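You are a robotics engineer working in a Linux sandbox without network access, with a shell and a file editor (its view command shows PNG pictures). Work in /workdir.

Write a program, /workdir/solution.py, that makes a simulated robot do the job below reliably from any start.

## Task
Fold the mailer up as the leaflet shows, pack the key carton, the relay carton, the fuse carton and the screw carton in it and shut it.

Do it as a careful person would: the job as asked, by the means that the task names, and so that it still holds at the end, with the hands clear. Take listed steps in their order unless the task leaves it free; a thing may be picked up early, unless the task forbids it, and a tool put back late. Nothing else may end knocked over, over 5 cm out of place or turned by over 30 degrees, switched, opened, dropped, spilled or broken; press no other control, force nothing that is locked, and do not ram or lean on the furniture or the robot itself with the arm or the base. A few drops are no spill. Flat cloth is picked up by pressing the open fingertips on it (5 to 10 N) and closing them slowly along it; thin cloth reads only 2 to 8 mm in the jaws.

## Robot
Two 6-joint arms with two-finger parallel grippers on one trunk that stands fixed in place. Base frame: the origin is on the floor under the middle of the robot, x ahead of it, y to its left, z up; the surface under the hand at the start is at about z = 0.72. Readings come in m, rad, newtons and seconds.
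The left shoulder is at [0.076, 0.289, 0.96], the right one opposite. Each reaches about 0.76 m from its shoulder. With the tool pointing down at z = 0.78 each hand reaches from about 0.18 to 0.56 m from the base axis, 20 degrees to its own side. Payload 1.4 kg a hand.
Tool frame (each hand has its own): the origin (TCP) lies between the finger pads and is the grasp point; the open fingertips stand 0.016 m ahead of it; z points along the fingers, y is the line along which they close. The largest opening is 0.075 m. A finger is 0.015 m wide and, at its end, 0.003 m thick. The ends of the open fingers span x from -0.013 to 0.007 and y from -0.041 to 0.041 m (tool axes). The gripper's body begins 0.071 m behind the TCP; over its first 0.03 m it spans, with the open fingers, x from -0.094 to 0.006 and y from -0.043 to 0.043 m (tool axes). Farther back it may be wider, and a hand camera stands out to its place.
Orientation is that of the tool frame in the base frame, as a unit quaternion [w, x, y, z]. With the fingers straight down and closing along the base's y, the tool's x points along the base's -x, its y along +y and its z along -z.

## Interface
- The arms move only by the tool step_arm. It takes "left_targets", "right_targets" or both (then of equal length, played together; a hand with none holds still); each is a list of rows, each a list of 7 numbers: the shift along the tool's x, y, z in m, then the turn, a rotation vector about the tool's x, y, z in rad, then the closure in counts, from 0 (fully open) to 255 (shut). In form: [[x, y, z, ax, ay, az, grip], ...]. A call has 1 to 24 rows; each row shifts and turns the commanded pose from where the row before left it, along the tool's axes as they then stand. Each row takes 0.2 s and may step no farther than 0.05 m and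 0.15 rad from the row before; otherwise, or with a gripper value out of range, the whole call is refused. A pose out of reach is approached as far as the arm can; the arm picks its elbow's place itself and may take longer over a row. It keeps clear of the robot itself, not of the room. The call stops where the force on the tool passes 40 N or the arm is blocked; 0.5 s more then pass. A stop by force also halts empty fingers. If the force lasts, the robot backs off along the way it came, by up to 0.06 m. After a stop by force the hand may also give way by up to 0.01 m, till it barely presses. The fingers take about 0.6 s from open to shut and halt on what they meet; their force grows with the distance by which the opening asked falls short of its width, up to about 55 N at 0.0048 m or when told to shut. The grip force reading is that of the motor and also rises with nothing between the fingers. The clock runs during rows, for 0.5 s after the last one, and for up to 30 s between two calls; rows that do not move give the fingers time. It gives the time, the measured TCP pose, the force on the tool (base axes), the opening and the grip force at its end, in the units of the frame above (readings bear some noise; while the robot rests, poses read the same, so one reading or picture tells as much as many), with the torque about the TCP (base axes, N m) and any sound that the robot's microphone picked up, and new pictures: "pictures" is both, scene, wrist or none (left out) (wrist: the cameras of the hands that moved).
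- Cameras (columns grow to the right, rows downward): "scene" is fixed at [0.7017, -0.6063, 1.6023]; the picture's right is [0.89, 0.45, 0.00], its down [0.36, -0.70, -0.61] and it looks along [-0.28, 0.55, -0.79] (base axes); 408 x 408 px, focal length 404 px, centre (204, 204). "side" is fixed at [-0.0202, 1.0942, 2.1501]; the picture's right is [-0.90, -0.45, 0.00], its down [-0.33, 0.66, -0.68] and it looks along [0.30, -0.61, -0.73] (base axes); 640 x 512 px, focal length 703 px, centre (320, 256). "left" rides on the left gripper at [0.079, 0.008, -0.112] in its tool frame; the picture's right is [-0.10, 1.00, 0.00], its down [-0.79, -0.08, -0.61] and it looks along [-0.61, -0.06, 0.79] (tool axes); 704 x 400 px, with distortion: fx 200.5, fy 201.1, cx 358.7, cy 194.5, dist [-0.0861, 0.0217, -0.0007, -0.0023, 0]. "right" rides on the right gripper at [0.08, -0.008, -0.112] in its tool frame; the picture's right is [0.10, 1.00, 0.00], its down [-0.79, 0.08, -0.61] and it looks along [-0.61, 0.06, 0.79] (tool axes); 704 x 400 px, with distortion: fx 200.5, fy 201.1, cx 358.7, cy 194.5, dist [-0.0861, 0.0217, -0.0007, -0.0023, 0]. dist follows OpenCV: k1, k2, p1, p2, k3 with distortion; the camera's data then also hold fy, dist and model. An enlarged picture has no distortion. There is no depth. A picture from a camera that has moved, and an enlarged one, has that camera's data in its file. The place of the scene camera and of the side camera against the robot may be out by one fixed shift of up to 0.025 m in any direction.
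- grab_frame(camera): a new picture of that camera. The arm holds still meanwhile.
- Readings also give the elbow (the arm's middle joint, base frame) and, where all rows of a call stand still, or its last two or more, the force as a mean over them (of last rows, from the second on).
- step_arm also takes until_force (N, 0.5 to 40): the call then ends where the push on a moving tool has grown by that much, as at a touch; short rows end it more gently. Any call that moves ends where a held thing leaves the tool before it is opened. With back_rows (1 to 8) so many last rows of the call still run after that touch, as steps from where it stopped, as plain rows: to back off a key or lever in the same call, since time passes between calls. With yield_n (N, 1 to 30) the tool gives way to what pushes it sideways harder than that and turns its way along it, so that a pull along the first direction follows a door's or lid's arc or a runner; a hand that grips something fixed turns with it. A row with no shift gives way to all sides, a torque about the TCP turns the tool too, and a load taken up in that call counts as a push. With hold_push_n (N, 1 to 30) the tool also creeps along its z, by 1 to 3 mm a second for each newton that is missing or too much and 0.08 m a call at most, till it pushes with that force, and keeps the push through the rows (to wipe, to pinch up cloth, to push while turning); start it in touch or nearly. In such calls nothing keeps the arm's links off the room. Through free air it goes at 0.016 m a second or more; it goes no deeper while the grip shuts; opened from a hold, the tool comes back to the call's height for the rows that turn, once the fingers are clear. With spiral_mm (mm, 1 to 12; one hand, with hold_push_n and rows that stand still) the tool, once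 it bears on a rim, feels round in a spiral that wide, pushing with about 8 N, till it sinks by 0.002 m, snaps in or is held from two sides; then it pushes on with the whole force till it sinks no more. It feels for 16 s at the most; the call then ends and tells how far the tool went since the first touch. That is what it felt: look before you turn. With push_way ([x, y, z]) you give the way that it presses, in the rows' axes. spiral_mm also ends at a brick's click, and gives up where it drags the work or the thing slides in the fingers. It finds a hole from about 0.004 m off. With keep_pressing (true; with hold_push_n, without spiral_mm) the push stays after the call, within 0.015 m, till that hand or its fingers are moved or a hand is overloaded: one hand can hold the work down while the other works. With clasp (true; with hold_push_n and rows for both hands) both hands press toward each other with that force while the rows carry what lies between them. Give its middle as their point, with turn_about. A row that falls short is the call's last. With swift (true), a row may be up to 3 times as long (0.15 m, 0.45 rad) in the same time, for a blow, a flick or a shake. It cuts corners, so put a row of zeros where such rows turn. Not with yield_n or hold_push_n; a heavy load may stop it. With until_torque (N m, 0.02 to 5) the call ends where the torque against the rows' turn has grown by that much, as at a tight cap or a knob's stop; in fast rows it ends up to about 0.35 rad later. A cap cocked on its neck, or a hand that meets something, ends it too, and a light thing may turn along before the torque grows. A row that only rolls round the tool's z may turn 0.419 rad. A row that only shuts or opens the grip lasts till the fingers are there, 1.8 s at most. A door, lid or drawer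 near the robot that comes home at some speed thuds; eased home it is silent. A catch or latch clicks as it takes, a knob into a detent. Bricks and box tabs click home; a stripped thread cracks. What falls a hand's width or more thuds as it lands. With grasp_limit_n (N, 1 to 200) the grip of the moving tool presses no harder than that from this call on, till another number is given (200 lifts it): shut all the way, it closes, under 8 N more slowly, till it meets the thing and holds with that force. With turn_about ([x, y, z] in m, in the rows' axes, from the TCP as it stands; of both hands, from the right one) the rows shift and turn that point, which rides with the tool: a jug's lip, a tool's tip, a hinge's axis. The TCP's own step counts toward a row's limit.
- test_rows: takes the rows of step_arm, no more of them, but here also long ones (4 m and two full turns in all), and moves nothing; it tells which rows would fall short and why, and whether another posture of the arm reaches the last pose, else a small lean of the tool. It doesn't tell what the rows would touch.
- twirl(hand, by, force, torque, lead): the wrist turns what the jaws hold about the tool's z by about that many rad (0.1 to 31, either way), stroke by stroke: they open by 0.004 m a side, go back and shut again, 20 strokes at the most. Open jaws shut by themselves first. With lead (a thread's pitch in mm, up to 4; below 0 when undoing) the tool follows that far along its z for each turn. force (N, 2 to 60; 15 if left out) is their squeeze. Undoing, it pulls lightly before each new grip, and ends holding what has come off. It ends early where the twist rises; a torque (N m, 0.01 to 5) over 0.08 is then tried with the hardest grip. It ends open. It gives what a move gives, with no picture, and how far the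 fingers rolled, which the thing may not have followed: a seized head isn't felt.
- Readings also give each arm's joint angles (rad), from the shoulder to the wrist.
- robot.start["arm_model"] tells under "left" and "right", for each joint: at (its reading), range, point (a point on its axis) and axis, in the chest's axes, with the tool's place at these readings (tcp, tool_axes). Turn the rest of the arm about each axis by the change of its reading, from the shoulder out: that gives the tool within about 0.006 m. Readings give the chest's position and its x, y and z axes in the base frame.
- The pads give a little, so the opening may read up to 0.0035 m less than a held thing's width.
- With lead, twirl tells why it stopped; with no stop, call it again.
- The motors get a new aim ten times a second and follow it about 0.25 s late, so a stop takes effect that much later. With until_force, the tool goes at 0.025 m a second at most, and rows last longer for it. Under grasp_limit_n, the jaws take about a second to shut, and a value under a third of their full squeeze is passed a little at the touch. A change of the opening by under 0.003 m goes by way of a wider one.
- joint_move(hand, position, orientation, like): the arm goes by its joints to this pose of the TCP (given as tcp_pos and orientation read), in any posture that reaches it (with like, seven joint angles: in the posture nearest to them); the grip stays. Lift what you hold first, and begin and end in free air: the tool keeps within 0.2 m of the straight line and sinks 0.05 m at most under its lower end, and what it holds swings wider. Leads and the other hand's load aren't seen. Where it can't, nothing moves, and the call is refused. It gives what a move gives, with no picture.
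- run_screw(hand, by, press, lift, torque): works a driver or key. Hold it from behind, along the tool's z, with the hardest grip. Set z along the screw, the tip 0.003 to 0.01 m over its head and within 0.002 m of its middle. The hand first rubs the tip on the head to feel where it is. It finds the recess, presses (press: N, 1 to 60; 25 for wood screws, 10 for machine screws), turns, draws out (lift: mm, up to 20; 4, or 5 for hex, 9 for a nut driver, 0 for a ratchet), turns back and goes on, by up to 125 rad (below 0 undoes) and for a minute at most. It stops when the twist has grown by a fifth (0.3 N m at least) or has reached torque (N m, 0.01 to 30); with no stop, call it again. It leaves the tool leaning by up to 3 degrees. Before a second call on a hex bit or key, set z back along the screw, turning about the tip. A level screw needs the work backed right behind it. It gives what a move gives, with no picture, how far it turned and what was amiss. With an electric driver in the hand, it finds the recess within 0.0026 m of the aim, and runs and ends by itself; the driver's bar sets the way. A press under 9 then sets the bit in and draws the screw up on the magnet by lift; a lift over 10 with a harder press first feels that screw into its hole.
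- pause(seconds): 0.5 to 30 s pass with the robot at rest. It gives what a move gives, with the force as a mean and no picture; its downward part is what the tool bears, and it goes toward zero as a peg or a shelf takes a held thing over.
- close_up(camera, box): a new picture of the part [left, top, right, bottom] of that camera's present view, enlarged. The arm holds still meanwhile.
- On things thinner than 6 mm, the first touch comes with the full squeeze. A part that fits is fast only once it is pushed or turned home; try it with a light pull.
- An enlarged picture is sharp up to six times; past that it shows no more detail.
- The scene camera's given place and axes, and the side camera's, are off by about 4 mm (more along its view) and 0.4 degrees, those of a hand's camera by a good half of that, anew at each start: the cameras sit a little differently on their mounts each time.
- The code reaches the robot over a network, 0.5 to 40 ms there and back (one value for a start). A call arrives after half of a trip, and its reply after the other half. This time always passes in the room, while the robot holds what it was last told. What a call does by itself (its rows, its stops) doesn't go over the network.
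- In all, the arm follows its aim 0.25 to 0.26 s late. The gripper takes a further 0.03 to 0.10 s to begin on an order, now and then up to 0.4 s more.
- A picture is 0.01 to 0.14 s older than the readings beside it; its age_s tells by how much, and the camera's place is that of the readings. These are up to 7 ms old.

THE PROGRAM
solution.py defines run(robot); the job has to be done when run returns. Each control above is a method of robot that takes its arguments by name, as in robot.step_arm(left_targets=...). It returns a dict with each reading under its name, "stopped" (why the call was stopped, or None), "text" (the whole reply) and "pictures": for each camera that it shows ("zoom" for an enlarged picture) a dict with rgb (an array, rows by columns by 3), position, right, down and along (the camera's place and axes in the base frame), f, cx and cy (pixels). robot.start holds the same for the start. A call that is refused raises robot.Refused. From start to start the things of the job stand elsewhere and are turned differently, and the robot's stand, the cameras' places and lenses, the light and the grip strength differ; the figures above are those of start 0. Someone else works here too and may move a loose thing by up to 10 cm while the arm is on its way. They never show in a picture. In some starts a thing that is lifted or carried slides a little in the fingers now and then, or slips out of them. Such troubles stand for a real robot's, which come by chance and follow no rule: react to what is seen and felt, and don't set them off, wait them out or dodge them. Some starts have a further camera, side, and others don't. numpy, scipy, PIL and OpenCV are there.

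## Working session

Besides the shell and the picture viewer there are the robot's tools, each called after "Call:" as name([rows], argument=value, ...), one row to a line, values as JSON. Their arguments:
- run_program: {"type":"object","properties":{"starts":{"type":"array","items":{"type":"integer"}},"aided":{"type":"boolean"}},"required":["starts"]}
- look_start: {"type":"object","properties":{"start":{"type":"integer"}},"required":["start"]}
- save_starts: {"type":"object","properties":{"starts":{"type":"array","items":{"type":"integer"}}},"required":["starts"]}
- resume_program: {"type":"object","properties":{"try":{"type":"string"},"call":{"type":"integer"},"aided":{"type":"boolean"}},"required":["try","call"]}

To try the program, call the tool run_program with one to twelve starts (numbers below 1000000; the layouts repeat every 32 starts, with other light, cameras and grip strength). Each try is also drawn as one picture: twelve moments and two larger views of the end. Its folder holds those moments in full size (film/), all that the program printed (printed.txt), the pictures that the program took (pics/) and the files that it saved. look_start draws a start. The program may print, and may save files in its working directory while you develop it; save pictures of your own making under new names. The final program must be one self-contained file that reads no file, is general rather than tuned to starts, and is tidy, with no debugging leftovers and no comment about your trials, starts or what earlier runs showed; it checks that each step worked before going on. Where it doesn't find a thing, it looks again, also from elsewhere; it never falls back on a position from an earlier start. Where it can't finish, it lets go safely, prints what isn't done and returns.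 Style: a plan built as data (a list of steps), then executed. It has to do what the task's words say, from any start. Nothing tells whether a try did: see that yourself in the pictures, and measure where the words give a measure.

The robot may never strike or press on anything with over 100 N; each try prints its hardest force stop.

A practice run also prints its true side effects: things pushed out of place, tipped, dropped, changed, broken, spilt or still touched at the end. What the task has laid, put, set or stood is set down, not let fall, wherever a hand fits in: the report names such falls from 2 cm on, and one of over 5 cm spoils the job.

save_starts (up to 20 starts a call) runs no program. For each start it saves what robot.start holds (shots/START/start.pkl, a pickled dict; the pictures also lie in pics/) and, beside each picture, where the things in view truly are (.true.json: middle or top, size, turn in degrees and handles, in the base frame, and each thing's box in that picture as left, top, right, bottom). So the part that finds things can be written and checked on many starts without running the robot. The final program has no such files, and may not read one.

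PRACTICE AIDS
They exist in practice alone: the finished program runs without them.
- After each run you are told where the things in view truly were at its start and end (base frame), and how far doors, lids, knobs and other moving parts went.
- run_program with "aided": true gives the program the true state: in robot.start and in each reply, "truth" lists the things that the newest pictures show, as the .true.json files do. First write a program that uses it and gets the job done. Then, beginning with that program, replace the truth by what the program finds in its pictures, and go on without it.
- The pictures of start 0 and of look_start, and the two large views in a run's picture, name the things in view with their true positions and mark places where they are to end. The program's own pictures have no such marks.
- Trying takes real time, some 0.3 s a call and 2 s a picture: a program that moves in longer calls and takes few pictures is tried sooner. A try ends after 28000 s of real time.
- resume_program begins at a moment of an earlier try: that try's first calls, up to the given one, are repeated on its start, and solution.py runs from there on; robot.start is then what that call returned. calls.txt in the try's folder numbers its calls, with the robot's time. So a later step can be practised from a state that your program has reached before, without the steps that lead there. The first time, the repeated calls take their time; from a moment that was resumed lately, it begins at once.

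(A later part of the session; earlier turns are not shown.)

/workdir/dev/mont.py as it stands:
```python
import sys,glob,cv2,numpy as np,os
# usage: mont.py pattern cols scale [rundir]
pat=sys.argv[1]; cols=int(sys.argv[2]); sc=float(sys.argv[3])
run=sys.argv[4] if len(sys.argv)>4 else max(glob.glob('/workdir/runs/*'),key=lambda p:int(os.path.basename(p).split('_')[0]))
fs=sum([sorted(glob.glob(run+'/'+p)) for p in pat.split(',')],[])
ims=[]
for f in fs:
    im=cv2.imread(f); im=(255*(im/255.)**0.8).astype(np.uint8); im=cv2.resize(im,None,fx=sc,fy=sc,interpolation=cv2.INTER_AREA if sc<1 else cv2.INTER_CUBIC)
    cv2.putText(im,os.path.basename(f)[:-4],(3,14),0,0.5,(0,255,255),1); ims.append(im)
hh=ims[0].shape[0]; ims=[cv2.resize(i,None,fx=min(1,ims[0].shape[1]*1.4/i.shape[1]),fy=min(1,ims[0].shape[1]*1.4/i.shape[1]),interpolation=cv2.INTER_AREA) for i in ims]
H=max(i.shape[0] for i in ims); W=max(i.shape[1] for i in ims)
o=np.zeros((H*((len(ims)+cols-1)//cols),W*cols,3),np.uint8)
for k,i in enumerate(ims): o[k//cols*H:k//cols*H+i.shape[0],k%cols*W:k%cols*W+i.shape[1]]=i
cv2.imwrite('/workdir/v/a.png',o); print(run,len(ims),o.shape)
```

```bash
cd /workdir; ls; ls src dev; wc -l src/* dev/*.py; cat src/p1_geom.py src/p2_arm.py src/p3_mailer.py
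```

```text
dev
pics
runs
shots
solution.py
src
start0
v
dev:
__pycache__
arm.py
base.py
c1.py
cal.pkl
cal10.pkl
cal27.pkl
calfit.py
chk.py
dry.py
e1.py
exp.py
exp2.py
fitkp.py
fric.py
geo.py
layouts.py
lib.py
mkcal.py
model.py
mont.py
ops.py
ops_073.py
ops_old.py
opt.py
ortho.py
pnp0.py
pre.py
sets.pkl
show.sh
summ.py
t1.py
t10.py
t11.py
t12.py
t13.py
t14.py
t15.py
t2.py
t3.py
t4.py
t5.py
t6.py
t7.py
t8.py
t9.py

src:
p1_geom.py
p2_arm.py
p3_mailer.py
p4_see.py
p6_rig.py
    77 src/p1_geom.py
   109 src/p2_arm.py
    76 src/p3_mailer.py
   171 src/p4_see.py
    81 src/p6_rig.py
    36 dev/arm.py
    56 dev/base.py
    10 dev/c1.py
    27 dev/calfit.py
    68 dev/chk.py
    72 dev/dry.py
    37 dev/e1.py
    79 dev/exp.py
    75 dev/exp2.py
    13 dev/fitkp.py
    17 dev/fric.py
    27 dev/geo.py
    26 dev/layouts.py
    79 dev/lib.py
    16 dev/mkcal.py
    70 dev/model.py
    14 dev/mont.py
   264 dev/ops.py
   264 dev/ops_073.py
   193 dev/ops_old.py
    67 dev/opt.py
    18 dev/ortho.py
    34 dev/pnp0.py
    18 dev/pre.py
    13 dev/summ.py
    15 dev/t1.py
     6 dev/t10.py
    12 dev/t11.py
     5 dev/t12.py
    15 dev/t13.py
    12 dev/t14.py
    13 dev/t15.py
    53 dev/t2.py
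    12 dev/t3.py
     5 dev/t4.py
    18 dev/t5.py
    13 dev/t6.py
    13 dev/t7.py
    19 dev/t8.py
    18 dev/t9.py
  2336 total
import cv2
import numpy as np
from scipy.optimize import least_squares
from scipy.spatial.transform import Rotation

# ---------------------------------------------------------------- geometry

HANDS = ('left', 'right')
BENCH = 720.0


def sin(a):
    return np.sin(np.radians(a))


def cos(a):
    return np.cos(np.radians(a))


def unit(v):
    v = np.asarray(v, float)
    return v / (np.linalg.norm(v, axis=-1, keepdims=True) + 1e-12)


def turn(axis, degrees):
    return Rotation.from_rotvec(unit(axis) * np.radians(degrees)).as_matrix()


def frame(p=(0, 0, 0), R=np.eye(3)):
    T = np.eye(4)
    T[:3, :3], T[:3, 3] = R, p
    return T


def flat_frame(x, y, yaw, z=BENCH):
    return frame((x, y, z), turn((0, 0, 1), yaw))


def yaw_of(T):
    return np.degrees(np.arctan2(T[1, 0], T[0, 0]))


def wrap(a, period=360):
    return (a + period / 2) % period - period / 2


def inv(T):
    return frame(-T[:3, :3].T @ T[:3, 3], T[:3, :3].T)


def apply(T, P):
    return np.asarray(P, float) @ T[:3, :3].T + T[:3, 3]


def twist(v):
    return frame(v[:3], Rotation.from_rotvec(v[3:6]).as_matrix())


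def untwist(T):
    return np.r_[T[:3, 3], Rotation.from_matrix(T[:3, :3]).as_rotvec()]


def blend(A, B, t):
    return A @ twist(untwist(inv(A) @ B) * t)


def tool(z, fin):
    """Orientation with the fingers along z and their fins (the tool's -x) toward `fin`."""
    z = unit(z)
    x = unit(z * (z @ fin) - np.asarray(fin, float))
    return np.column_stack([x, np.cross(z, x), z])


def leaning(tilt, toward, fin):
    """Fingers `tilt` degrees off straight down, tips toward heading `toward`, fins toward heading `fin`."""
    return turn((sin(toward), -cos(toward), 0), tilt) @ tool((0, 0, -1), (cos(fin), sin(fin), 0))

# ---------------------------------------------------------------- arms

JOINTS = [0, 1, 3, 4, 5, 6]
STIFFNESS = np.array([80, 80, 80, 10, 10, 10]) * 1e3      # N mm / rad
FLEX = np.array([.5, .5, 4, 4, 4, 4]) * 1e-6              # rad / N mm, beyond the encoders
DRAG = np.array([4, 13, 8, 6, 8, 6]) * 1e-3               # rad by which friction holds a joint back
SHOULDER_TORQUE = 9600                                    # N mm; with more, the arm counts as blocked
MOST_BIAS = np.array([.03, .03, .03, .12, .1, .05])
LINK_MASS = np.array([1.3, 1, .45, .4, .65])
OPEN = 75.0
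TIP = np.array([1., 0, 16])


def read_pose(reply, hand):
    w, x, y, z = reply[hand + '_orientation']
    return frame(np.array(reply[hand + '_tcp_pos']) * 1e3, Rotation.from_quat([x, y, z, w]).as_matrix())


class Arm:
    """One arm: its kinematics, what calibration adds to them, and the command that it holds."""

    def __init__(self, start, hand):
        model, chest = start['arm_model'][hand], np.array(start['chest position'])
        self.hand, self.side = hand, 1 if hand == 'right' else -1
        self.at, self.range = np.array(model['at'])[JOINTS], np.array(model['range'])[JOINTS]
        self.points, self.axes = (np.array(model['point'])[JOINTS] + chest) * 1e3, unit(np.array(model['axis'])[JOINTS])
        self.home = frame((np.array(model['tcp']) + chest) * 1e3, Rotation.from_matrix(np.array(model['tool_axes']).T).as_matrix())
        self.skew = [np.cross(np.eye(3), a) for a in self.axes]
        self.nominal_mount = frame((79.5, -7.75 * self.side, -111.3),
                                   Rotation.from_euler('xyz', (-37.74, 0, 90 - 5.585 * self.side), degrees=True).as_matrix())
        self.mount, self.offset, self.gain = self.nominal_mount, np.zeros(6), np.zeros(6)
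        self.drag, self.bias, self.way = DRAG, np.zeros(6), np.zeros(6)
        self.opening, self.tip = OPEN, TIP
        self.read(start)
        self.restart(start)

    def read(self, reply):
        self.q = np.array(reply[self.hand + '_joint angles'])[JOINTS]
        self.gap = reply[self.hand + '_finger_gap'] * 1e3
        self.force, self.torque = np.array(reply[self.hand + '_force']), np.array(reply[self.hand + '_torque']) * 1e3

    def restart(self, reply):
        """Take up the command from where the arm stands."""
        self.sent, self.aim, self.goal = read_pose(reply, self.hand), self.pose(), self.q.copy()
        self.push, self.bias = np.zeros(3), np.zeros(6)

    def chain(self, q):
        R, p, axes, points = np.eye(3), np.zeros(3), [], []
        for d, axis, point, K in zip(q - self.at, self.axes, self.points, self.skew):
            axes.append(R @ axis)
            points.append(R @ point + p)
            R = R @ (np.eye(3) + np.sin(d) * K + (1 - np.cos(d)) * K @ K)
            p = points[-1] - R @ point
        return frame(p, R) @ self.home, np.array(axes), np.array(points)

    def jacobian(self, q):
        T, axes, points = self.chain(q)
        return T, np.vstack([np.cross(axes, T[:3, 3] - points).T, axes.T])

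    def gravity(self, q):
        T, A, P = self.chain(q)
        centres = np.array([(P[1] + P[2]) / 2, (P[2] + P[3]) / 2, P[4], P[5], apply(T, (-40, 0, -80))])
        levers = np.array([np.zeros(3)] + [LINK_MASS[j - 1:] @ (centres[j - 1:] - P[j]) for j in range(1, 6)])
        return 9.81 * (A[:, 1] * levers[:, 0] - A[:, 0] * levers[:, 1])

    def error(self, q):
        """By how much the joints truly stand beyond the readings q."""
        return self.offset + self.gain * (q - self.at) + FLEX * self.gravity(q)

    def pose(self):
        """Where the tool truly is."""
        load = self.jacobian(self.q)[1].T @ np.r_[self.force, self.torque] * (np.linalg.norm(self.force) > 6)
        return self.chain(self.q + self.error(self.q) + FLEX * load / 2)[0]

    def solve(self, T, q):
        """Readings at which the tool is truly at T, and the miss in mm."""
        q = q + self.error(q)
        for _ in range(40):
            A, J = self.jacobian(q)
            e = np.r_[T[:3, 3] - A[:3, 3], Rotation.from_matrix(T[:3, :3] @ A[:3, :3].T).as_rotvec() * 200]
            if np.abs(e).max() < .05:
                break
            J[3:] *= 200
            d = J.T @ np.linalg.solve(J @ J.T + 100 * np.eye(6), e)
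            q = q + d * min(1, .5 / np.abs(d).max())
        return q - self.error(q - self.error(q)), np.abs(e).max()

    def room(self, q):
        """How far, in rad, the joints are from their stops and the elbow from straight."""
        return min((q - self.range[:, 0]).min(), (self.range[:, 1] - q).min(), q[2] - .4)

    def reach(self, T):
        q, miss = self.solve(T, self.at)
        return self.room(q) if miss < 1 else -1 - miss / 100

    def steer(self):
        """Lean the command against what keeps the tool off its aim."""
        lag = self.goal - self.solve(self.pose(), self.q)[0]
        self.bias = np.clip(self.bias + .7 * lag, -MOST_BIAS, MOST_BIAS)

    def command(self, T, push):
        """The pose to send so that the soft joints bring the tool to T with its tip pushing so."""
        q, _ = self.solve(T, self.goal)
        self.way, self.goal = np.clip(self.way + (q - self.goal) / .002, -1, 1), q
        A, J = self.jacobian(q)
        torque = J.T @ np.r_[push, np.cross(A[:3, :3] @ self.tip, push)]
        torque *= min(1, SHOULDER_TORQUE / (abs(torque[1]) + 1))
        return self.chain(q + self.way * self.drag + self.bias + torque * (1 / STIFFNESS + FLEX / 2))[0]

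# ---------------------------------------------------------------- the mailer
# Its frame: the origin under the middle of the floor, x to the right, y toward the lid.

CARD = 2.8


def mirrored(outline):
    return [(-x, y) for x, y in outline][::-1]


def make_panels():
    """name: (parent, a point of the crease, its direction, outline on the flat blank)."""
    def whole(half):
        return half + mirrored(half)
    ear = [(100, 64.3), (153, 64.3), (157, 68.3), (157, 106), (133, 119.3), (100, 121.7)]
    panels = {
        'floor': (None, None, None, whole([(103.2, -61.5), (103.2, 61.5)])),
        'front': ('floor', (0, -61.5), (-1, 0), whole([(0, -114), (7, -117), (10, -124), (100, -124), (100, -61.5)])[1:]),
        'back': ('floor', (0, 61.5), (1, 0), whole([(100, 61.5), (100, 124.4)])),
        'lid': ('back', (0, 124.4), (1, 0), whole([(92.4, 124.4), (92.4, 244.1)])),
        'tuck': ('lid', (0, 244.1), (1, 0), whole([(87.3, 244.1), (87.3, 278), (84.5, 288), (77, 296.5), (65, 300)]))}
    for name, parent, outline in (
            ('front ear', 'front', [(x, -y) for x, y in ear][::-1]),
            ('back ear', 'back', ear),
            ('wing', 'lid', [(92.4, 126.7), (106, 130.4), (119, 138.8), (131, 154), (145.4, 176.5), (145.4, 218), (92.4, 236.6)]),
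            ('outer', 'floor', [(103.2, -62.7), (166.4, -62.7), (166.4, 62.7), (103.2, 62.7)]),
            ('top', '{} outer', [(166.4, -58.7), (173.2, -58.4), (173.2, 58.4), (166.4, 58.7)]),
            ('inner', '{} top', [(173.2, -58.4), (233.4, -55.7), (233.4, 55.7), (173.2, 58.4)])):
        for side, hand in zip((-1, 1), HANDS):
            panels[f'{hand} {name}'] = (parent.format(hand), (side * outline[0][0], 0), (0, -side),
                                        outline if side > 0 else mirrored(outline))
    return panels


PANELS = make_panels()
NAMES = list(PANELS)
SLOTS = [[(x + dx, y + dy) for dx, dy in ((-2.1, -12.7), (-2.1, 12.7), (2.1, 12.7), (2.1, -12.7))]
         for x in (-96.5, 96.5) for y in (-31.8, 31.8)]


def panel_frames(angles):
    """For each panel, the motion from the flat blank to its place with the creases at these angles."""
    frames = {'floor': np.eye(4)}
    for name, (parent, point, way, _) in list(PANELS.items())[1:]:
        a, K, c = angles.get(name, 0), np.array([[0, 0, way[1]], [0, 0, -way[0]], [-way[1], way[0], 0]]), np.array([*point, CARD / 2])
        R = np.eye(3) + sin(a) * K + (1 - cos(a)) * K @ K
        frames[name] = frames[parent] @ frame(c - R @ c, R)
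    return frames


def on_crease(name, m):
    for child, (parent, point, way, outline) in list(PANELS.items())[1:]:
        k = 0 if way[1] else 1
        span = [v[1 - k] for v in outline if v[k] == point[k]]
        if name in (child, parent) and abs(m[k] - point[k]) < .01 and min(span) <= m[1 - k] <= max(span):
            return True
    return False


def make_edges(step=4):
    """Points along all outlines: panel, x, y, direction, whether on a crease."""
    rows = []
    for i, name in enumerate(NAMES):
        for loop in [PANELS[name][3]] + (SLOTS if name == 'floor' else []):
            for a, b in zip(np.array(loop, float), np.roll(loop, -1, 0)):
                n = int(np.linalg.norm(b - a) / step)
                for t in (np.arange(n) + .5) / max(n, 1):
                    m = a + (b - a) * t
                    if abs(m[0]) > 233 and 19 < abs(m[1]) < 44:
                        m[0] = np.copysign(236.3, m[0])
                    rows.append([i, *m, *unit(b - a), on_crease(name, m)])
    return np.array(rows)


EDGES = make_edges()
```

```bash
cd /workdir; cat src/p4_see.py src/p6_rig.py
```

```text
# ---------------------------------------------------------------- pictures


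class View:
    """A picture with its camera; `pose` is the camera's place in the base frame."""

    def __init__(self, picture, arm=None):
        self.arm, self.rgb = arm, picture['rgb']
        self.image = cv2.GaussianBlur(self.rgb.astype(np.float32), (0, 0), .6)
        self.focal = np.array([picture['f'], picture.get('fy', picture['f'])])
        self.centre = np.array([picture['cx'], picture['cy']]) - .5
        self.dist = picture.get('dist')
        if arm:
            self.q, self.gap, self.pose = arm.q, arm.gap, arm.pose() @ arm.mount
        else:
            axes = np.column_stack([picture['right'], picture['down'], picture['along']])
            self.pose = frame(np.array(picture['position']) * 1e3, Rotation.from_matrix(axes).as_matrix())

    def project(self, P):
        """Pixels of points given in the camera's frame."""
        x, y = np.moveaxis(np.clip(P[..., :2] / np.maximum(P[..., 2:], 1), -3, 3), -1, 0)
        if self.dist is not None:
            k1, k2, p1, p2 = self.dist[:4]
            r = x * x + y * y
            s = 1 + k1 * r + k2 * r * r
            x, y = x * s + 2 * p1 * x * y + p2 * (r + 2 * x * x), y * s + p1 * (r + 2 * y * y) + 2 * p2 * x * y
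        return np.stack([x, y], -1) * self.focal + self.centre

    def holds(self, P, border=3):
        u = self.project(P)
        return (P[..., 2] > 20) & (u > border).all(-1) & (u < np.array(self.rgb.shape[1::-1]) - 1 - border).all(-1)

    def sample(self, u):
        flat = u.reshape(-1, 2).astype(np.float32)
        padded = np.vstack([flat, np.zeros((-len(flat) % 256 + 256, 2), np.float32)]).reshape(-1, 256, 2)
        values = cv2.remap(self.image, padded, None, cv2.INTER_LINEAR, borderMode=cv2.BORDER_REPLICATE)
        return values.reshape(-1, 3)[:len(flat)].reshape(*u.shape[:-1], 3)

    def outline(self, P, D):
        """Pixels and picture normals of edge points P with directions D, in the camera's frame."""
        u = self.project(P)
        t = unit(self.project(P + D * .1) - u)
        return u, np.stack([-t[..., 1], t[..., 0]], -1)


def warmth(rgb):
    """Above 0 on card, below 0 on the bench."""
    return (rgb[..., 0] - rgb[..., 2]) / (rgb.sum(-1) + 30)


def is_card(rgb):
    r, g, b = np.moveaxis(rgb, -1, 0)
    return (warmth(rgb) > .07) & (g - b > .25 * (r - b)) & (g - b < .85 * (r - b))


def find_blank(views, near=None):
    """Match the blank's shape to the card and bench colours of the views, laid out on the bench."""
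    cell, half = (5, 64) if near is None else (3, 106)
    centre, span = (np.array([400, -80]), 70) if near is None else (near[:2, 3], 22)
    grid = np.moveaxis(np.mgrid[-span - half:span + half + 1, -span - half:span + half + 1], 0, -1) * cell + centre
    points = np.dstack([grid, np.full(grid.shape[:2], BENCH + CARD)])
    votes = np.zeros(grid.shape[:2], np.float32)
    for view in views:
        P = apply(inv(view.pose), points)
        rgb = view.sample(view.project(P))
        votes += view.holds(P) * (is_card(rgb) * 1. - (warmth(rgb) < -.06))
    best = []
    for yaw in np.arange(-180, 180, 3) if near is None else yaw_of(near) + np.arange(-18, 19, 1.5):
        shape = np.zeros((2 * half + 1,) * 2, np.uint8)
        for panel in PANELS.values():
            corners = np.array(panel[3]) @ turn((0, 0, 1), yaw)[:2, :2].T / cell + half
            cv2.fillPoly(shape, [np.round(corners[:, ::-1] * 16).astype(np.int32)], 1, shift=4)
        rim = cv2.dilate(shape, np.ones((int(50 / cell) | 1,) * 2)) - shape
        score = cv2.matchTemplate(np.clip(votes, -1, 1), shape - rim.astype(np.float32), cv2.TM_CCORR) / shape.sum()
        i, j = np.unravel_index(score.argmax(), score.shape)
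        best.append((score[i, j], *(centre + (np.array([i, j]) - span) * cell), yaw))
    score, x, y, yaw = max(best)
    return flat_frame(x, y, yaw), score


def fit_flat(view, place, panels=NAMES):
    """The flat blank's pose in the camera's frame, its information matrix and the number of edge points found."""
    cut = EDGES[(EDGES[:, 5] == 0) & np.isin(EDGES[:, 0], [NAMES.index(n) for n in panels])]
    P, D = np.c_[cut[:, 1:3], np.full(len(cut), CARD)], np.c_[cut[:, 3:5], np.zeros(len(cut))]
    T = inv(view.pose) @ place
    for radius in (20, 14, 10, 6, 4, 3, 2, 2):
        u, n = view.outline(apply(T, P), D @ T[:3, :3].T)
        s = np.arange(-radius - 3, radius + 3.01, .5)
        v = view.sample(u[:, None] + n[:, None] * s[:, None])
        drop = v[:, 4:-8, 0] - v[:, 8:-4, 0]
        edge = is_card(v[:, 2:-10]) & ((warmth(v[:, 12:]) < -.05) | (radius < 5) & (v[:, 9:-3, 0] < .6 * v[:, 2:-10, 0]))
        score = drop * edge * np.exp(-.35 * (s[6:-6] / radius) ** 2)
        k, rows = score.argmax(1), np.arange(len(P))
        found = (score[rows, k] > 15) & (k > 0) & (k < score.shape[1] - 1) & view.holds(apply(T, P))
        if found.sum() < 40:
            return T, np.zeros((6, 6)), 0
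        k = np.clip(k, 1, score.shape[1] - 2)
        a, b, c = drop[rows, k - 1], drop[rows, k], drop[rows, k + 1]
        target = (u * n).sum(1) + s[6:-6][k] + .5 * np.clip(.5 * (a - c) / (a - 2 * b + c - 1e-6), -1, 1)

        def miss(A):
            return ((view.project(apply(A, P)) * n).sum(1) - target)[found]
        for _ in range(3):
            r = miss(T)
            J = np.stack([(miss(twist(e * 1e-4) @ T) - r) * 1e4 for e in np.eye(6)], 1)
            weight = 1 / (1 + (r / max(.5, radius / 3)) ** 2)
            info = J.T @ (J * weight[:, None])
            T = twist(-np.linalg.solve(info + np.diag([1e-2] * 3 + [1e2] * 3), J.T @ (weight * r))) @ T
    return T, info, int((np.abs(r) < .7).sum())


FINGER_OUTLINE = np.array([(3, 9.1, -8), (3, 7, 4), (3, 3.6, 22), (3, 0, 16), (-4.7, 0, 16), (-14, 0, 6), (-23, 0, -6)])


def sight_fingers(view):
    """How far the camera sits from its nominal place on the hand, from the outline of the open fingers."""
    t = (np.arange(5)[:, None, None] + .5) / 5
    steps = np.diff(FINGER_OUTLINE, axis=0)
    P, D = (FINGER_OUTLINE[:-1] + t * steps + (0, OPEN / 2, 0)).reshape(-1, 3), np.tile(steps, (5, 1))
    P, D = np.vstack([P, P * (1, -1, 1)]), unit(np.vstack([D, D * (-1, 1, -1)]))
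    T = inv(view.arm.nominal_mount)

    def outline(shift):
        return view.outline(apply(T, P - shift), D @ T[:3, :3].T)
    u, n = outline(np.zeros(3))
    shifts = np.mgrid[-13:14, -13:14].reshape(2, -1).T
    inside, outside = (view.sample(u + shifts[:, None] + k * n) for k in (-1.5, 1.5))
    score = np.minimum(np.linalg.norm(outside - inside, axis=-1), 60) - 2 * np.maximum(np.ptp(inside, axis=-1) - 20, 0)
    target = u + np.repeat(shifts[score.reshape(len(shifts), 2, -1).sum(2).argmax(0)], len(P) // 2, 0)
    shift = least_squares(lambda d: (outline(d)[0] - target).ravel(), np.zeros(3)).x
    s = np.arange(-2.5, 2.51, .1)
    for _ in range(2):
        u, n = outline(shift)
        line = u[:, None] + n[:, None] * s[:, None]
        contrast = np.linalg.norm(view.sample(line + .7 * n[:, None]) - view.sample(line - .7 * n[:, None]), axis=-1)
        target, found = (u * n).sum(1) + s[contrast.argmax(1)], contrast.max(1) > 15
        shift = least_squares(lambda d: ((outline(d)[0] * n).sum(1) - target) * found, shift, loss='cauchy', f_scale=.5).x
    return shift


def calibrate(arms, sights, place):
    """Fit both arms' joint offsets, gains and camera mounts, and the blank's place, to sights of the flat blank."""
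    fingers = {h: np.median([sight_fingers(v) for v, _, _ in sights if v.arm is arms[h]], 0) for h in HANDS}
    floor = np.diag(np.r_[[.4] * 3, [.002] * 3] ** 2)
    terms = [(v, T, v.arm.gravity(v.q), np.linalg.cholesky(np.linalg.inv(np.linalg.inv(info) + floor)).T) for v, T, info in sights]
    spread = np.r_[[.1] * 6, [.015] * 6, [.4] * 3, [.004] * 3]

    rest = {h: (arm.jacobian(arm.at)[1], arm.gravity(arm.at)) for h, arm in arms.items()}

    def unpack(x):
        sets = {}
        for h, p in zip(HANDS, x[3:].reshape(2, -1) * spread):
            nominal = arms[h].nominal_mount
            sets[h] = p[:6], p[6:12], frame(nominal[:3, 3] + fingers[h] + p[12:15], nominal[:3, :3]) @ twist(np.r_[0, 0, 0, p[15:]])
        return place @ flat_frame(*x[:3], z=0), sets

    def misses(x):
        M, sets = unpack(x)
        out = [x[3:], x[:3] / (20, 20, 5)]
        for h, (J, load) in rest.items():
            out.append(J @ (sets[h][0] + FLEX * load) / (4, 6, 3, .04, .04, .04))
        for view, T, load, root in terms:
            offset, gain, mount = sets[view.arm.hand]
            out.append(root @ untwist(inv(view.arm.chain(view.q + offset + gain * (view.q - view.arm.at) + FLEX * load)[0] @ mount) @ M @ inv(T)))
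        return np.concatenate(out)
    fit = least_squares(misses, np.zeros(39), loss='soft_l1', f_scale=2, max_nfev=15)
    place, sets = unpack(fit.x)
    for h in HANDS:
        arms[h].offset, arms[h].gain, arms[h].mount = sets[h]
    return place, np.sqrt(np.mean(fit.fun[51:] ** 2))

# ---------------------------------------------------------------- moving


class Trouble(Exception):
    """A step cannot be done."""


def to(p=None, R=None, push=(0, 0, 0), opening=None, tip=None, speed=None):
    """A waypoint: where the tool's point `tip` goes, the tool's orientation, its push in N and the opening."""
    return dict(p=p, R=R, push=np.array(push, float), opening=opening, tip=tip, speed=speed)


def rows_between(A, B, opening):
    v = untwist(inv(A) @ B)
    n = int(max(np.linalg.norm(v[:3]) / 49, np.linalg.norm(v[3:]) / .148)) + 1
    grip = int(round(255 * (1 - opening / OPEN)))
    return [[*map(float, Rotation.from_rotvec(-v[3:] * i / n).apply(v[:3] / n / 1e3)), *map(float, v[3:] / n), grip] for i in range(n)]


class Rig:
    """The robot: both arms, moved along waypoints, and its cameras."""

    def __init__(self, robot):
        self.robot = robot
        self.arms = {h: Arm(robot.start, h) for h in HANDS}
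        self.clicks, self.lags = 0, []

    def call(self, control, **arguments):
        reply = getattr(self.robot, control)(**arguments)
        if 'left_tcp_pos' in reply:
            for arm in self.arms.values():
                arm.read(reply)
        return reply

    def views(self, reply):
        return [View(picture, self.arms.get(name)) for name, picture in reply['pictures'].items()]

    def look(self, *cameras):
        return [self.views(self.call('grab_frame', camera=c))[0] for c in cameras]

    def rows(self, arm, path, place, speed, spin):
        rows = []
        for point in path:
            arm.tip = arm.tip if point['tip'] is None else np.array(point['tip'], float)
            arm.opening = arm.opening if point['opening'] is None else point['opening']
            A, push = arm.aim @ frame(arm.tip), place[:3, :3] @ point['push']
            B = frame(A[:3, 3] if point['p'] is None else apply(place, point['p']),
                      A[:3, :3] if point['R'] is None else place[:3, :3] @ point['R'])
            v = untwist(inv(A) @ B)
            n = int(max(np.linalg.norm(v[:3]) / (point['speed'] or speed), np.linalg.norm(v[3:]) / spin,
                        np.linalg.norm(push - arm.push) / 4) * .999) + 1
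            for t in np.arange(1, n + 1) / n:
                arm.aim = blend(A, B, t) @ frame(-arm.tip)
                command = arm.command(arm.aim, arm.push + (push - arm.push) * t)
                rows += rows_between(arm.sent, command, arm.opening)
                arm.sent = command
            arm.push = push
        return rows

    def move(self, place, paths, speed=35, spin=.13, wait=1, **options):
        """Play waypoints, given per hand in the frame `place`. Tells whether they ran to their end."""
        rows = {h: self.rows(self.arms[h], p if isinstance(p, list) else [p], place, speed, spin) for h, p in paths.items()}
        n = max(map(len, rows.values())) + wait
        for r in rows.values():
            r += [[0] * 6 + r[-1][6:]] * (n - len(r))
        for i in range(0, n, 24):
            reply = self.call('step_arm', **{h + '_targets': r[i:i + 24] for h, r in rows.items()}, **options)
            if reply['stopped'] or 'out of reach' in reply['text']:
                for arm in self.arms.values():
                    arm.restart(reply)
                return False
        return True


    def recover(self):
        """After a stop, draw both hands back and give the arms a known command again."""
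        self.move(np.eye(4), {h: to(apply(a.aim, a.tip - (0, 0, 30)) + (0, 0, 30)) for h, a in self.arms.items()}, speed=15)
        for hand, arm in self.arms.items():
            arm.sent = arm.command(arm.aim, arm.push)
            x, y, z, w = Rotation.from_matrix(arm.sent[:3, :3]).as_quat()
            self.call('joint_move', hand=hand, position=list(map(float, arm.sent[:3, 3] / 1e3)), orientation=list(map(float, (w, x, y, z))))
```

```bash
cd /workdir; cat dev/lib.py; cat solution.py; cat dev/show.sh dev/pre.py dev/dry.py
```

```text
import sys,glob,pickle,time,json
for _f in sorted(glob.glob('/workdir/src/p*.py')): exec(compile(open(_f).read(),_f,'exec'),globals())
np.set_printoptions(precision=2, suppress=True, linewidth=200)
def load(s): return pickle.load(open(f'/workdir/shots/{s}/start.pkl','rb'))
def truth(s):
    th={}
    for f in glob.glob(f'/workdir/shots/{s}/pics/*.true.json'):
        for t in json.load(open(f))['things']: th[t['name']]=t
    return th
def grid(ims,cols,name='/workdir/v/a.png',sc=1):
    H=max(i.shape[0] for i in ims); W=max(i.shape[1] for i in ims); o=np.zeros((H*((len(ims)+cols-1)//cols),W*cols,3),np.uint8)
    for k,i in enumerate(ims): o[k//cols*H:k//cols*H+i.shape[0],k%cols*W:k%cols*W+i.shape[1]]=i
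    if sc!=1: o=cv2.resize(o,None,fx=sc,fy=sc,interpolation=cv2.INTER_AREA)
    cv2.imwrite(name,o[:,:,::-1])
def short(n):
    S={'mailer front wall':'F','mailer back wall':'B','mailer lid':'lid','mailer tuck flap':'tuck'}
    return S.get(n) or ''.join(w[0] for w in n.split()[1:])
def ints(v): return '['+','.join(str(int(round(x))) for x in v)+']'
class X(Rig):
    flat=NAMES; ang={}
    def __init__(s,robot,state=None):
        s.full=open('full.txt','w'); s.out=open('log.txt','w'); s.robot=robot
        if state:
            s.__dict__.update(pickle.load(open(state,'rb'))); return
        s.calls=0; s.th={}; s.new={}; Rig.__init__(s,robot); s.note(robot.start)
        s.cams={k:View(v) for k,v in robot.start['pictures'].items() if k not in HANDS}
        s.start=[n for n in range(32) if np.abs(np.array(truth(n)['mailer']['centre'])-s.th['mailer']['centre']).max()<.0015][0] if s.th else None
    def p(s,*a): print(*a,file=s.out,flush=True)
    def note(s,r):
        s.full.write(r['text']+'\n\n'); s.full.flush(); s.r=r
        if r.get('truth'): s.new={t['name']:t for t in r['truth']}; s.th.update(s.new)
    def call(s,c,**k):
        s.calls+=1; r=Rig.call(s,c,**k); s.note(r); return r
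    def save(s,name=None):
        for c in s.cams.values(): c.rgb=c.image=None
        pickle.dump({k:v for k,v in s.__dict__.items() if k not in('full','out','robot','r')},open(f'c{s.calls}.st','wb'))
    def calib(s):
        st=s.robot.start; V=[View(p,s.arms.get(n)) for n,p in st['pictures'].items()]; M,_=find_blank(V); sights=[]
        def add(V,M):
            for v in V:
                if v.arm:
                    T,info,n=fit_flat(v,find_blank([v],M)[0])
                    if n>100: sights.append((v,T,info))
                    else: s.p('few',n)
        add(V,M); M,e=calibrate(s.arms,sights,M); c=flat_frame(np.clip(M[0,3],350,400),np.clip(M[1,3],-120,0),0)
        for a in s.arms.values(): a.restart(st)
        for dx,dy,z,tilt,tow,fin in((-20,150,130,0,0,90),(50,160,100,25,20,120),(-30,140,70,10,45,45),(10,150,70,30,90,10)):
            ok=s.move(c,{h:to((dx,-a.side*dy,z),leaning(tilt,tow*a.side,fin*a.side)) for h,a in s.arms.items()},wait=2)
            if not ok: s.p('calib move failed',s.r['text'][:300])
            add(s.look(*HANDS),M)
        M,e=calibrate(s.arms,sights,M); s.M=M; m=s.th['mailer']
        s.p('cal',round(e,2),ints(M[:2,3]-np.array(m['centre'][:2])*1e3),round(yaw_of(M)-m['yaw'],1),*[f"off{ints(a.offset*1e3)} g{ints(a.gain*1e3)}" for a in s.arms.values()])
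        for a in s.arms.values(): a.aim=a.pose()
        pickle.dump(sights,open('sights.pkl','wb'))
    def tip(s,h,T=None):
        a=s.arms[h]; return apply(inv(s.M)@(a.pose() if T is None else T),a.tip)
    def go(s,L=None,R=None,tag='',**k):
        P={h:p for h,p in zip(HANDS,(L,R)) if p is not None}; ok=s.move(s.M,P,**k); r=s.r; o=f"#{s.calls} {tag} "
        for h in P:
            a=s.arms[h]; o+=f"{h[0].upper()}{ints(s.tip(h))} e{ints(s.tip(h)-s.tip(h,a.aim))} F{ints(s.M[:3,:3].T@a.force)} "
            if a.room(a.goal)<.03: o+=f'!!room{a.goal} '
            if abs(a.gap-a.opening)>1.5: o+=f"gap{a.gap:.1f} "
        if r['stopped']: o+='STOP '+r['stopped'][11:90]
        extra=[l for l in r['text'].split('\n') if not l.startswith(('left_','right_','t:','chest','stopped','stops so')) and 'joints allow' not in l]
        if extra: o+=' | '+' '.join(extra)[:300]
        s.p(o); s.save(); return ok
    def angles(s):
        o=' '.join(f"{short(n)}={t['now']:.0f}" for n,t in sorted(s.new.items()) if 'now' in t and abs(t['now'])>0.6)
        if 'mailer' in s.new:
            m=s.new['mailer']; o+=f" M{ints(apply(inv(s.M),np.array(m['centre'])*1e3))},{m['yaw']-yaw_of(s.M):.0f},{m['tilt']}"
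        return o
    def wz(s,name,h,box=(200,40,520,280)):
        r=s.call('close_up',camera=h,box=list(box)); cv2.imwrite(name+'.png',r['pictures']['zoom']['rgb'][:,:,::-1]); s.p('   ',name,s.angles()); s.save()
    def pic(s,name,h):
        v=s.look(h)[0]; cv2.imwrite(name+'.png',v.rgb[:,:,::-1]); s.p('   ',name,s.angles()); pickle.dump((v,s.M,s.new,{k:(a.pose(),a.gap) for k,a in s.arms.items()}),open(name+'.view','wb')); return v
    def zoom(s,name,p=(0,0,30),half=60,cam='scene'):
        c=s.cams[cam]; u=c.project(apply(inv(c.pose)@s.M,p)); s.wz(name,cam,[int(u[0]-half),int(u[1]-half),int(u[0]+half),int(u[1]+half)])
    def setM(s):
        m=s.th['mailer']; s.M=flat_frame(*np.array(m['centre'][:2])*1e3,m['yaw'])
import sys; sys.path.insert(0,'/workdir/dev')
from ops import *
def run(robot):
    x=resume(robot,'072',290); follow(x)
    pin(x,-1,'p'); close(x,1,'q'); press(x,1,'r')
    x.call('pause',seconds=10); x.zoom('s',(0,20,60),70)
#!/bin/bash
cd /workdir; n=$(ls runs | sort -n | tail -1 | cut -d_ -f1)
for r in runs/${n}_*; do echo "== $r"; sed -E 's/[lr](iw|ow|wt|be|fe)=(8[6-9]|9[0-3]) ?//g' $r/log.txt; grep -A12 Traceback $r/printed.txt | tail -8; done
[ -n "$1" ] && python3 dev/mont.py "$1" ${2:-3} ${3:-0.7} $(ls -d runs/${n}_start${4}* | head -1)
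exit 0
"""Plays solution.py's moves offline from its resume state."""
import sys; sys.path.insert(0,'/workdir/dev')
import dry, ops, runpy
from dry import *
def key(n):
    n=n[7:]; return {'front wall':'front','back wall':'back','tuck flap':'tuck'}.get(n) or n.replace(' wall top',' top').replace(' wall','').replace('lid wing','wing')
last=[]
def fake(robot,f,n):
    st=pickle.load(open(glob.glob(f'/workdir/runs/{f}*/c{n}.st')[0],'rb')); M=st['M']
    d=Dry(M[0,3],M[1,3],yaw_of(M),st['start'],full='-q' not in sys.argv,ang={key(k):v['now'] for k,v in st['th'].items() if 'now' in v}); d.th=st['th']; d.flat=st.get('flat',NAMES); d.D=np.eye(4)
    for h,a in st['arms'].items():
        T=inv(M)@a.aim; d.st[h]=dict(p=apply(T,a.tip),R=T[:3,:3],tip=np.array(a.tip,float),opening=a.opening); b=d.arms[h]; b.aim=d.M@T; b.tip=a.tip; b.gap=a.gap
    last.append(d); return d
Dry.tip=lambda s,h,T=None: s.st[h]['p'].copy()
Dry.call=lambda s,*a,**k: dict(text='',stopped=None)
ops.resume=fake; ops.anchor=lambda x:None
runpy.run_path('/workdir/solution.py')['run'](None)
print(last[0].report(5))
import sys; sys.path.insert(0,'/workdir/dev')
import ops, chk, io, contextlib
from ops import *
class Dry(X):
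    """Plays ops without a robot; reports reach and clearance at the waypoints."""
    def __init__(s,x0=373,y0=-120,yaw=-91,start=28,full=True,ang=None):
        s.c=chk.C(x0,y0,yaw,start); s.arms=s.c.arms; s.M=s.c.M; s.ang=dict(ang or {}); s.fullcheck=full; s.worst=[]; s.dry=True; s.th={}; s.flat=list(NAMES)
        s.st={h:dict(p=np.array((a.side*150.,0,150)),R=N,tip=TIP,opening=75) for h,a in s.arms.items()}
        for h,a in s.arms.items(): a.aim=s.M@frame(s.st[h]['p'],N)@frame(-TIP)
    def p(s,*a): pass
    def zoom(s,*a,**k): pass
    def wz(s,*a,**k): pass
    def pic(s,*a,**k): pass
    def go(s,L=None,R=None,tag='',**k):
        P={h:(p if isinstance(p,list) else [p]) for h,p in zip(HANDS,(L,R)) if p is not None}; n=max(map(len,P.values()))
        for i in range(n):
            for h,path in P.items():
                w=path[min(i,len(path)-1)]; t=s.st[h]; a=s.arms[h]
                if w['tip'] is not None:
                    t['p']=t['p']+t['R']@(np.array(w['tip'],float)-t['tip']); t['tip']=np.array(w['tip'],float)
                for key in('p','R','opening'):
                    if w[key] is not None: t[key]=np.array(w[key],float)
                s.ang.update(w.get('ang',{})); a.tip=t['tip']; a.aim=s.M@frame(t['p'],t['R'])@frame(-t['tip'])
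                c=a.command(a.aim,s.M[:3,:3]@w['push']); room=a.reach(a.aim); rc=a.reach(c); cam=apply(c,(86,0,-117))
                plat=(cam[0]-190)/200 if 735<cam[2]<880 else 1
                s.worst.append((round(min(room,rc+.05,plat),2),tag,h[0],i,'plat' if plat<min(room,rc+.05) else ''))
            if s.fullcheck:
                b=io.StringIO()
                with contextlib.redirect_stdout(b): s.c.check(s.ang,*[(t['p'],t['R'],float(t['opening']),t['tip']) for t in(s.st['left'],s.st['right'])],tag=f'{tag}.{i}',draw=tag in getattr(s,'drawtags',()) and i==n-1)
                o=b.getvalue().strip(); import re
                if re.search(r'[fb]:\w+=|MISS|\(j|bench|plat',re.sub(r'f:(fl|lo|li|lt|ro|ri|rt)=-?\d','',o)) or int(o.split('hands=')[1])<25: print(o)
        return True
    def report(s,n=4): return sorted(set(s.worst))[:n]
ops.fix=ops.meas=ops.follow=lambda *a,**k:None
from scipy.spatial import cKDTree
_PP={}
def panel_pts(ang,skip=('floor',)):
    out=[]
    for n,T in panel_frames(ang).items():
        if n in skip: continue
        if n not in _PP:
            O=np.array(PANELS[n][3],np.float32); g=np.mgrid[O[:,0].min():O[:,0].max()+1:5,O[:,1].min():O[:,1].max()+1:5].reshape(2,-1).T
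            g=np.array([q for q in g if cv2.pointPolygonTest(O,tuple(map(float,q)),False)>=0]); e=EDGES[EDGES[:,0]==NAMES.index(n)][:,1:3]
            _PP[n]=np.c_[np.vstack([g,e]),np.full(len(g)+len(e),1.4)]
        P=apply(T,_PP[n]); out.append(P[P[:,2]>5])
    return np.vstack(out)
def hand_pts(c,h,p,R,gap,tip):
    a=c.arms[h]; T=frame(p,R)@frame(-np.array(tip,float)); q,miss=a.solve(c.M@T,a.at); f,b=chk.hand(gap)
    return np.vstack([apply(T,f),apply(T,b),apply(inv(c.M),chk.armpts(a,None,q))]),(a.room(q) if miss<1 else -1)
class Rec(Dry):
    """Records what one hand and the card sweep."""
    def __init__(s,*a,h='right',tags=None,**k): Dry.__init__(s,*a,full=False,**k); s.h=h; s.card=[]; s.hand=[]; s.tags=tags
    def go(s,L=None,R=None,tag='',**k):
        path=R if s.h=='right' else L
        for w in ([] if path is None else path if isinstance(path,list) else [path]):
            Dry.go(s,**{'R' if s.h=='right' else 'L':w},tag=tag)
            if s.tags and tag not in s.tags: continue
            t=s.st[s.h]; s.card.append(panel_pts(s.ang)); s.hand.append(hand_pts(s.c,s.h,t['p'],t['R'],float(t['opening']),t['tip'])[0][::2])
        return True
def best_hold(x,h='left',box=((-90,20),(-50,45)),n=900,cost=lambda v:0,Ms=((365,-100,-90),(395,-40,-90))):
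    card,hand=cKDTree(np.vstack(x.card)),cKDTree(np.vstack(x.hand)); cs=[chk.C(*m) for m in Ms]; rng=np.random.default_rng(0)
    lo=np.array([box[0][0],box[1][0],-45,-20,-20.]); hi=np.array([box[0][1],box[1][1],45,45,200.]); res=[]
    def ev(v):
        R=ori(*v[2:]); p=np.array((*v[:2],2)); P,room=hand_pts(cs[0],h,p,R,0,TIP); P=P[::2]
        room=min(room,*[c.arms[h].reach(c.M@frame(p,R)@frame(-TIP)) for c in cs[1:]])
        dc,dh=card.query(P,distance_upper_bound=60)[0].min(),hand.query(P,distance_upper_bound=90)[0].min(); cam=apply(cs[0].M@frame(p,R)@frame(-TIP),(86,0,-117))
        tilt=np.degrees(np.arccos(-R[2,2]))
        return min(dc,dh-22,room*100-15,(cam[0]-205 if cam[2]<880 else 99),22)-.15*max(0,tilt-20)-cost(v),round(min(dc,60)),round(min(dh,90)),round(room,2),round(tilt)
    for i in range(n):
        v=rng.uniform(lo,hi) if i<n/3 else np.clip(res[rng.integers(4)][1]+rng.normal(size=5)*(6,6,4,4,12),lo,hi)
        res.append((ev(v),v)); res.sort(key=lambda r:-r[0][0])
    for r in res[:2]: print(np.round(r[0],2),np.round(r[1]))
```

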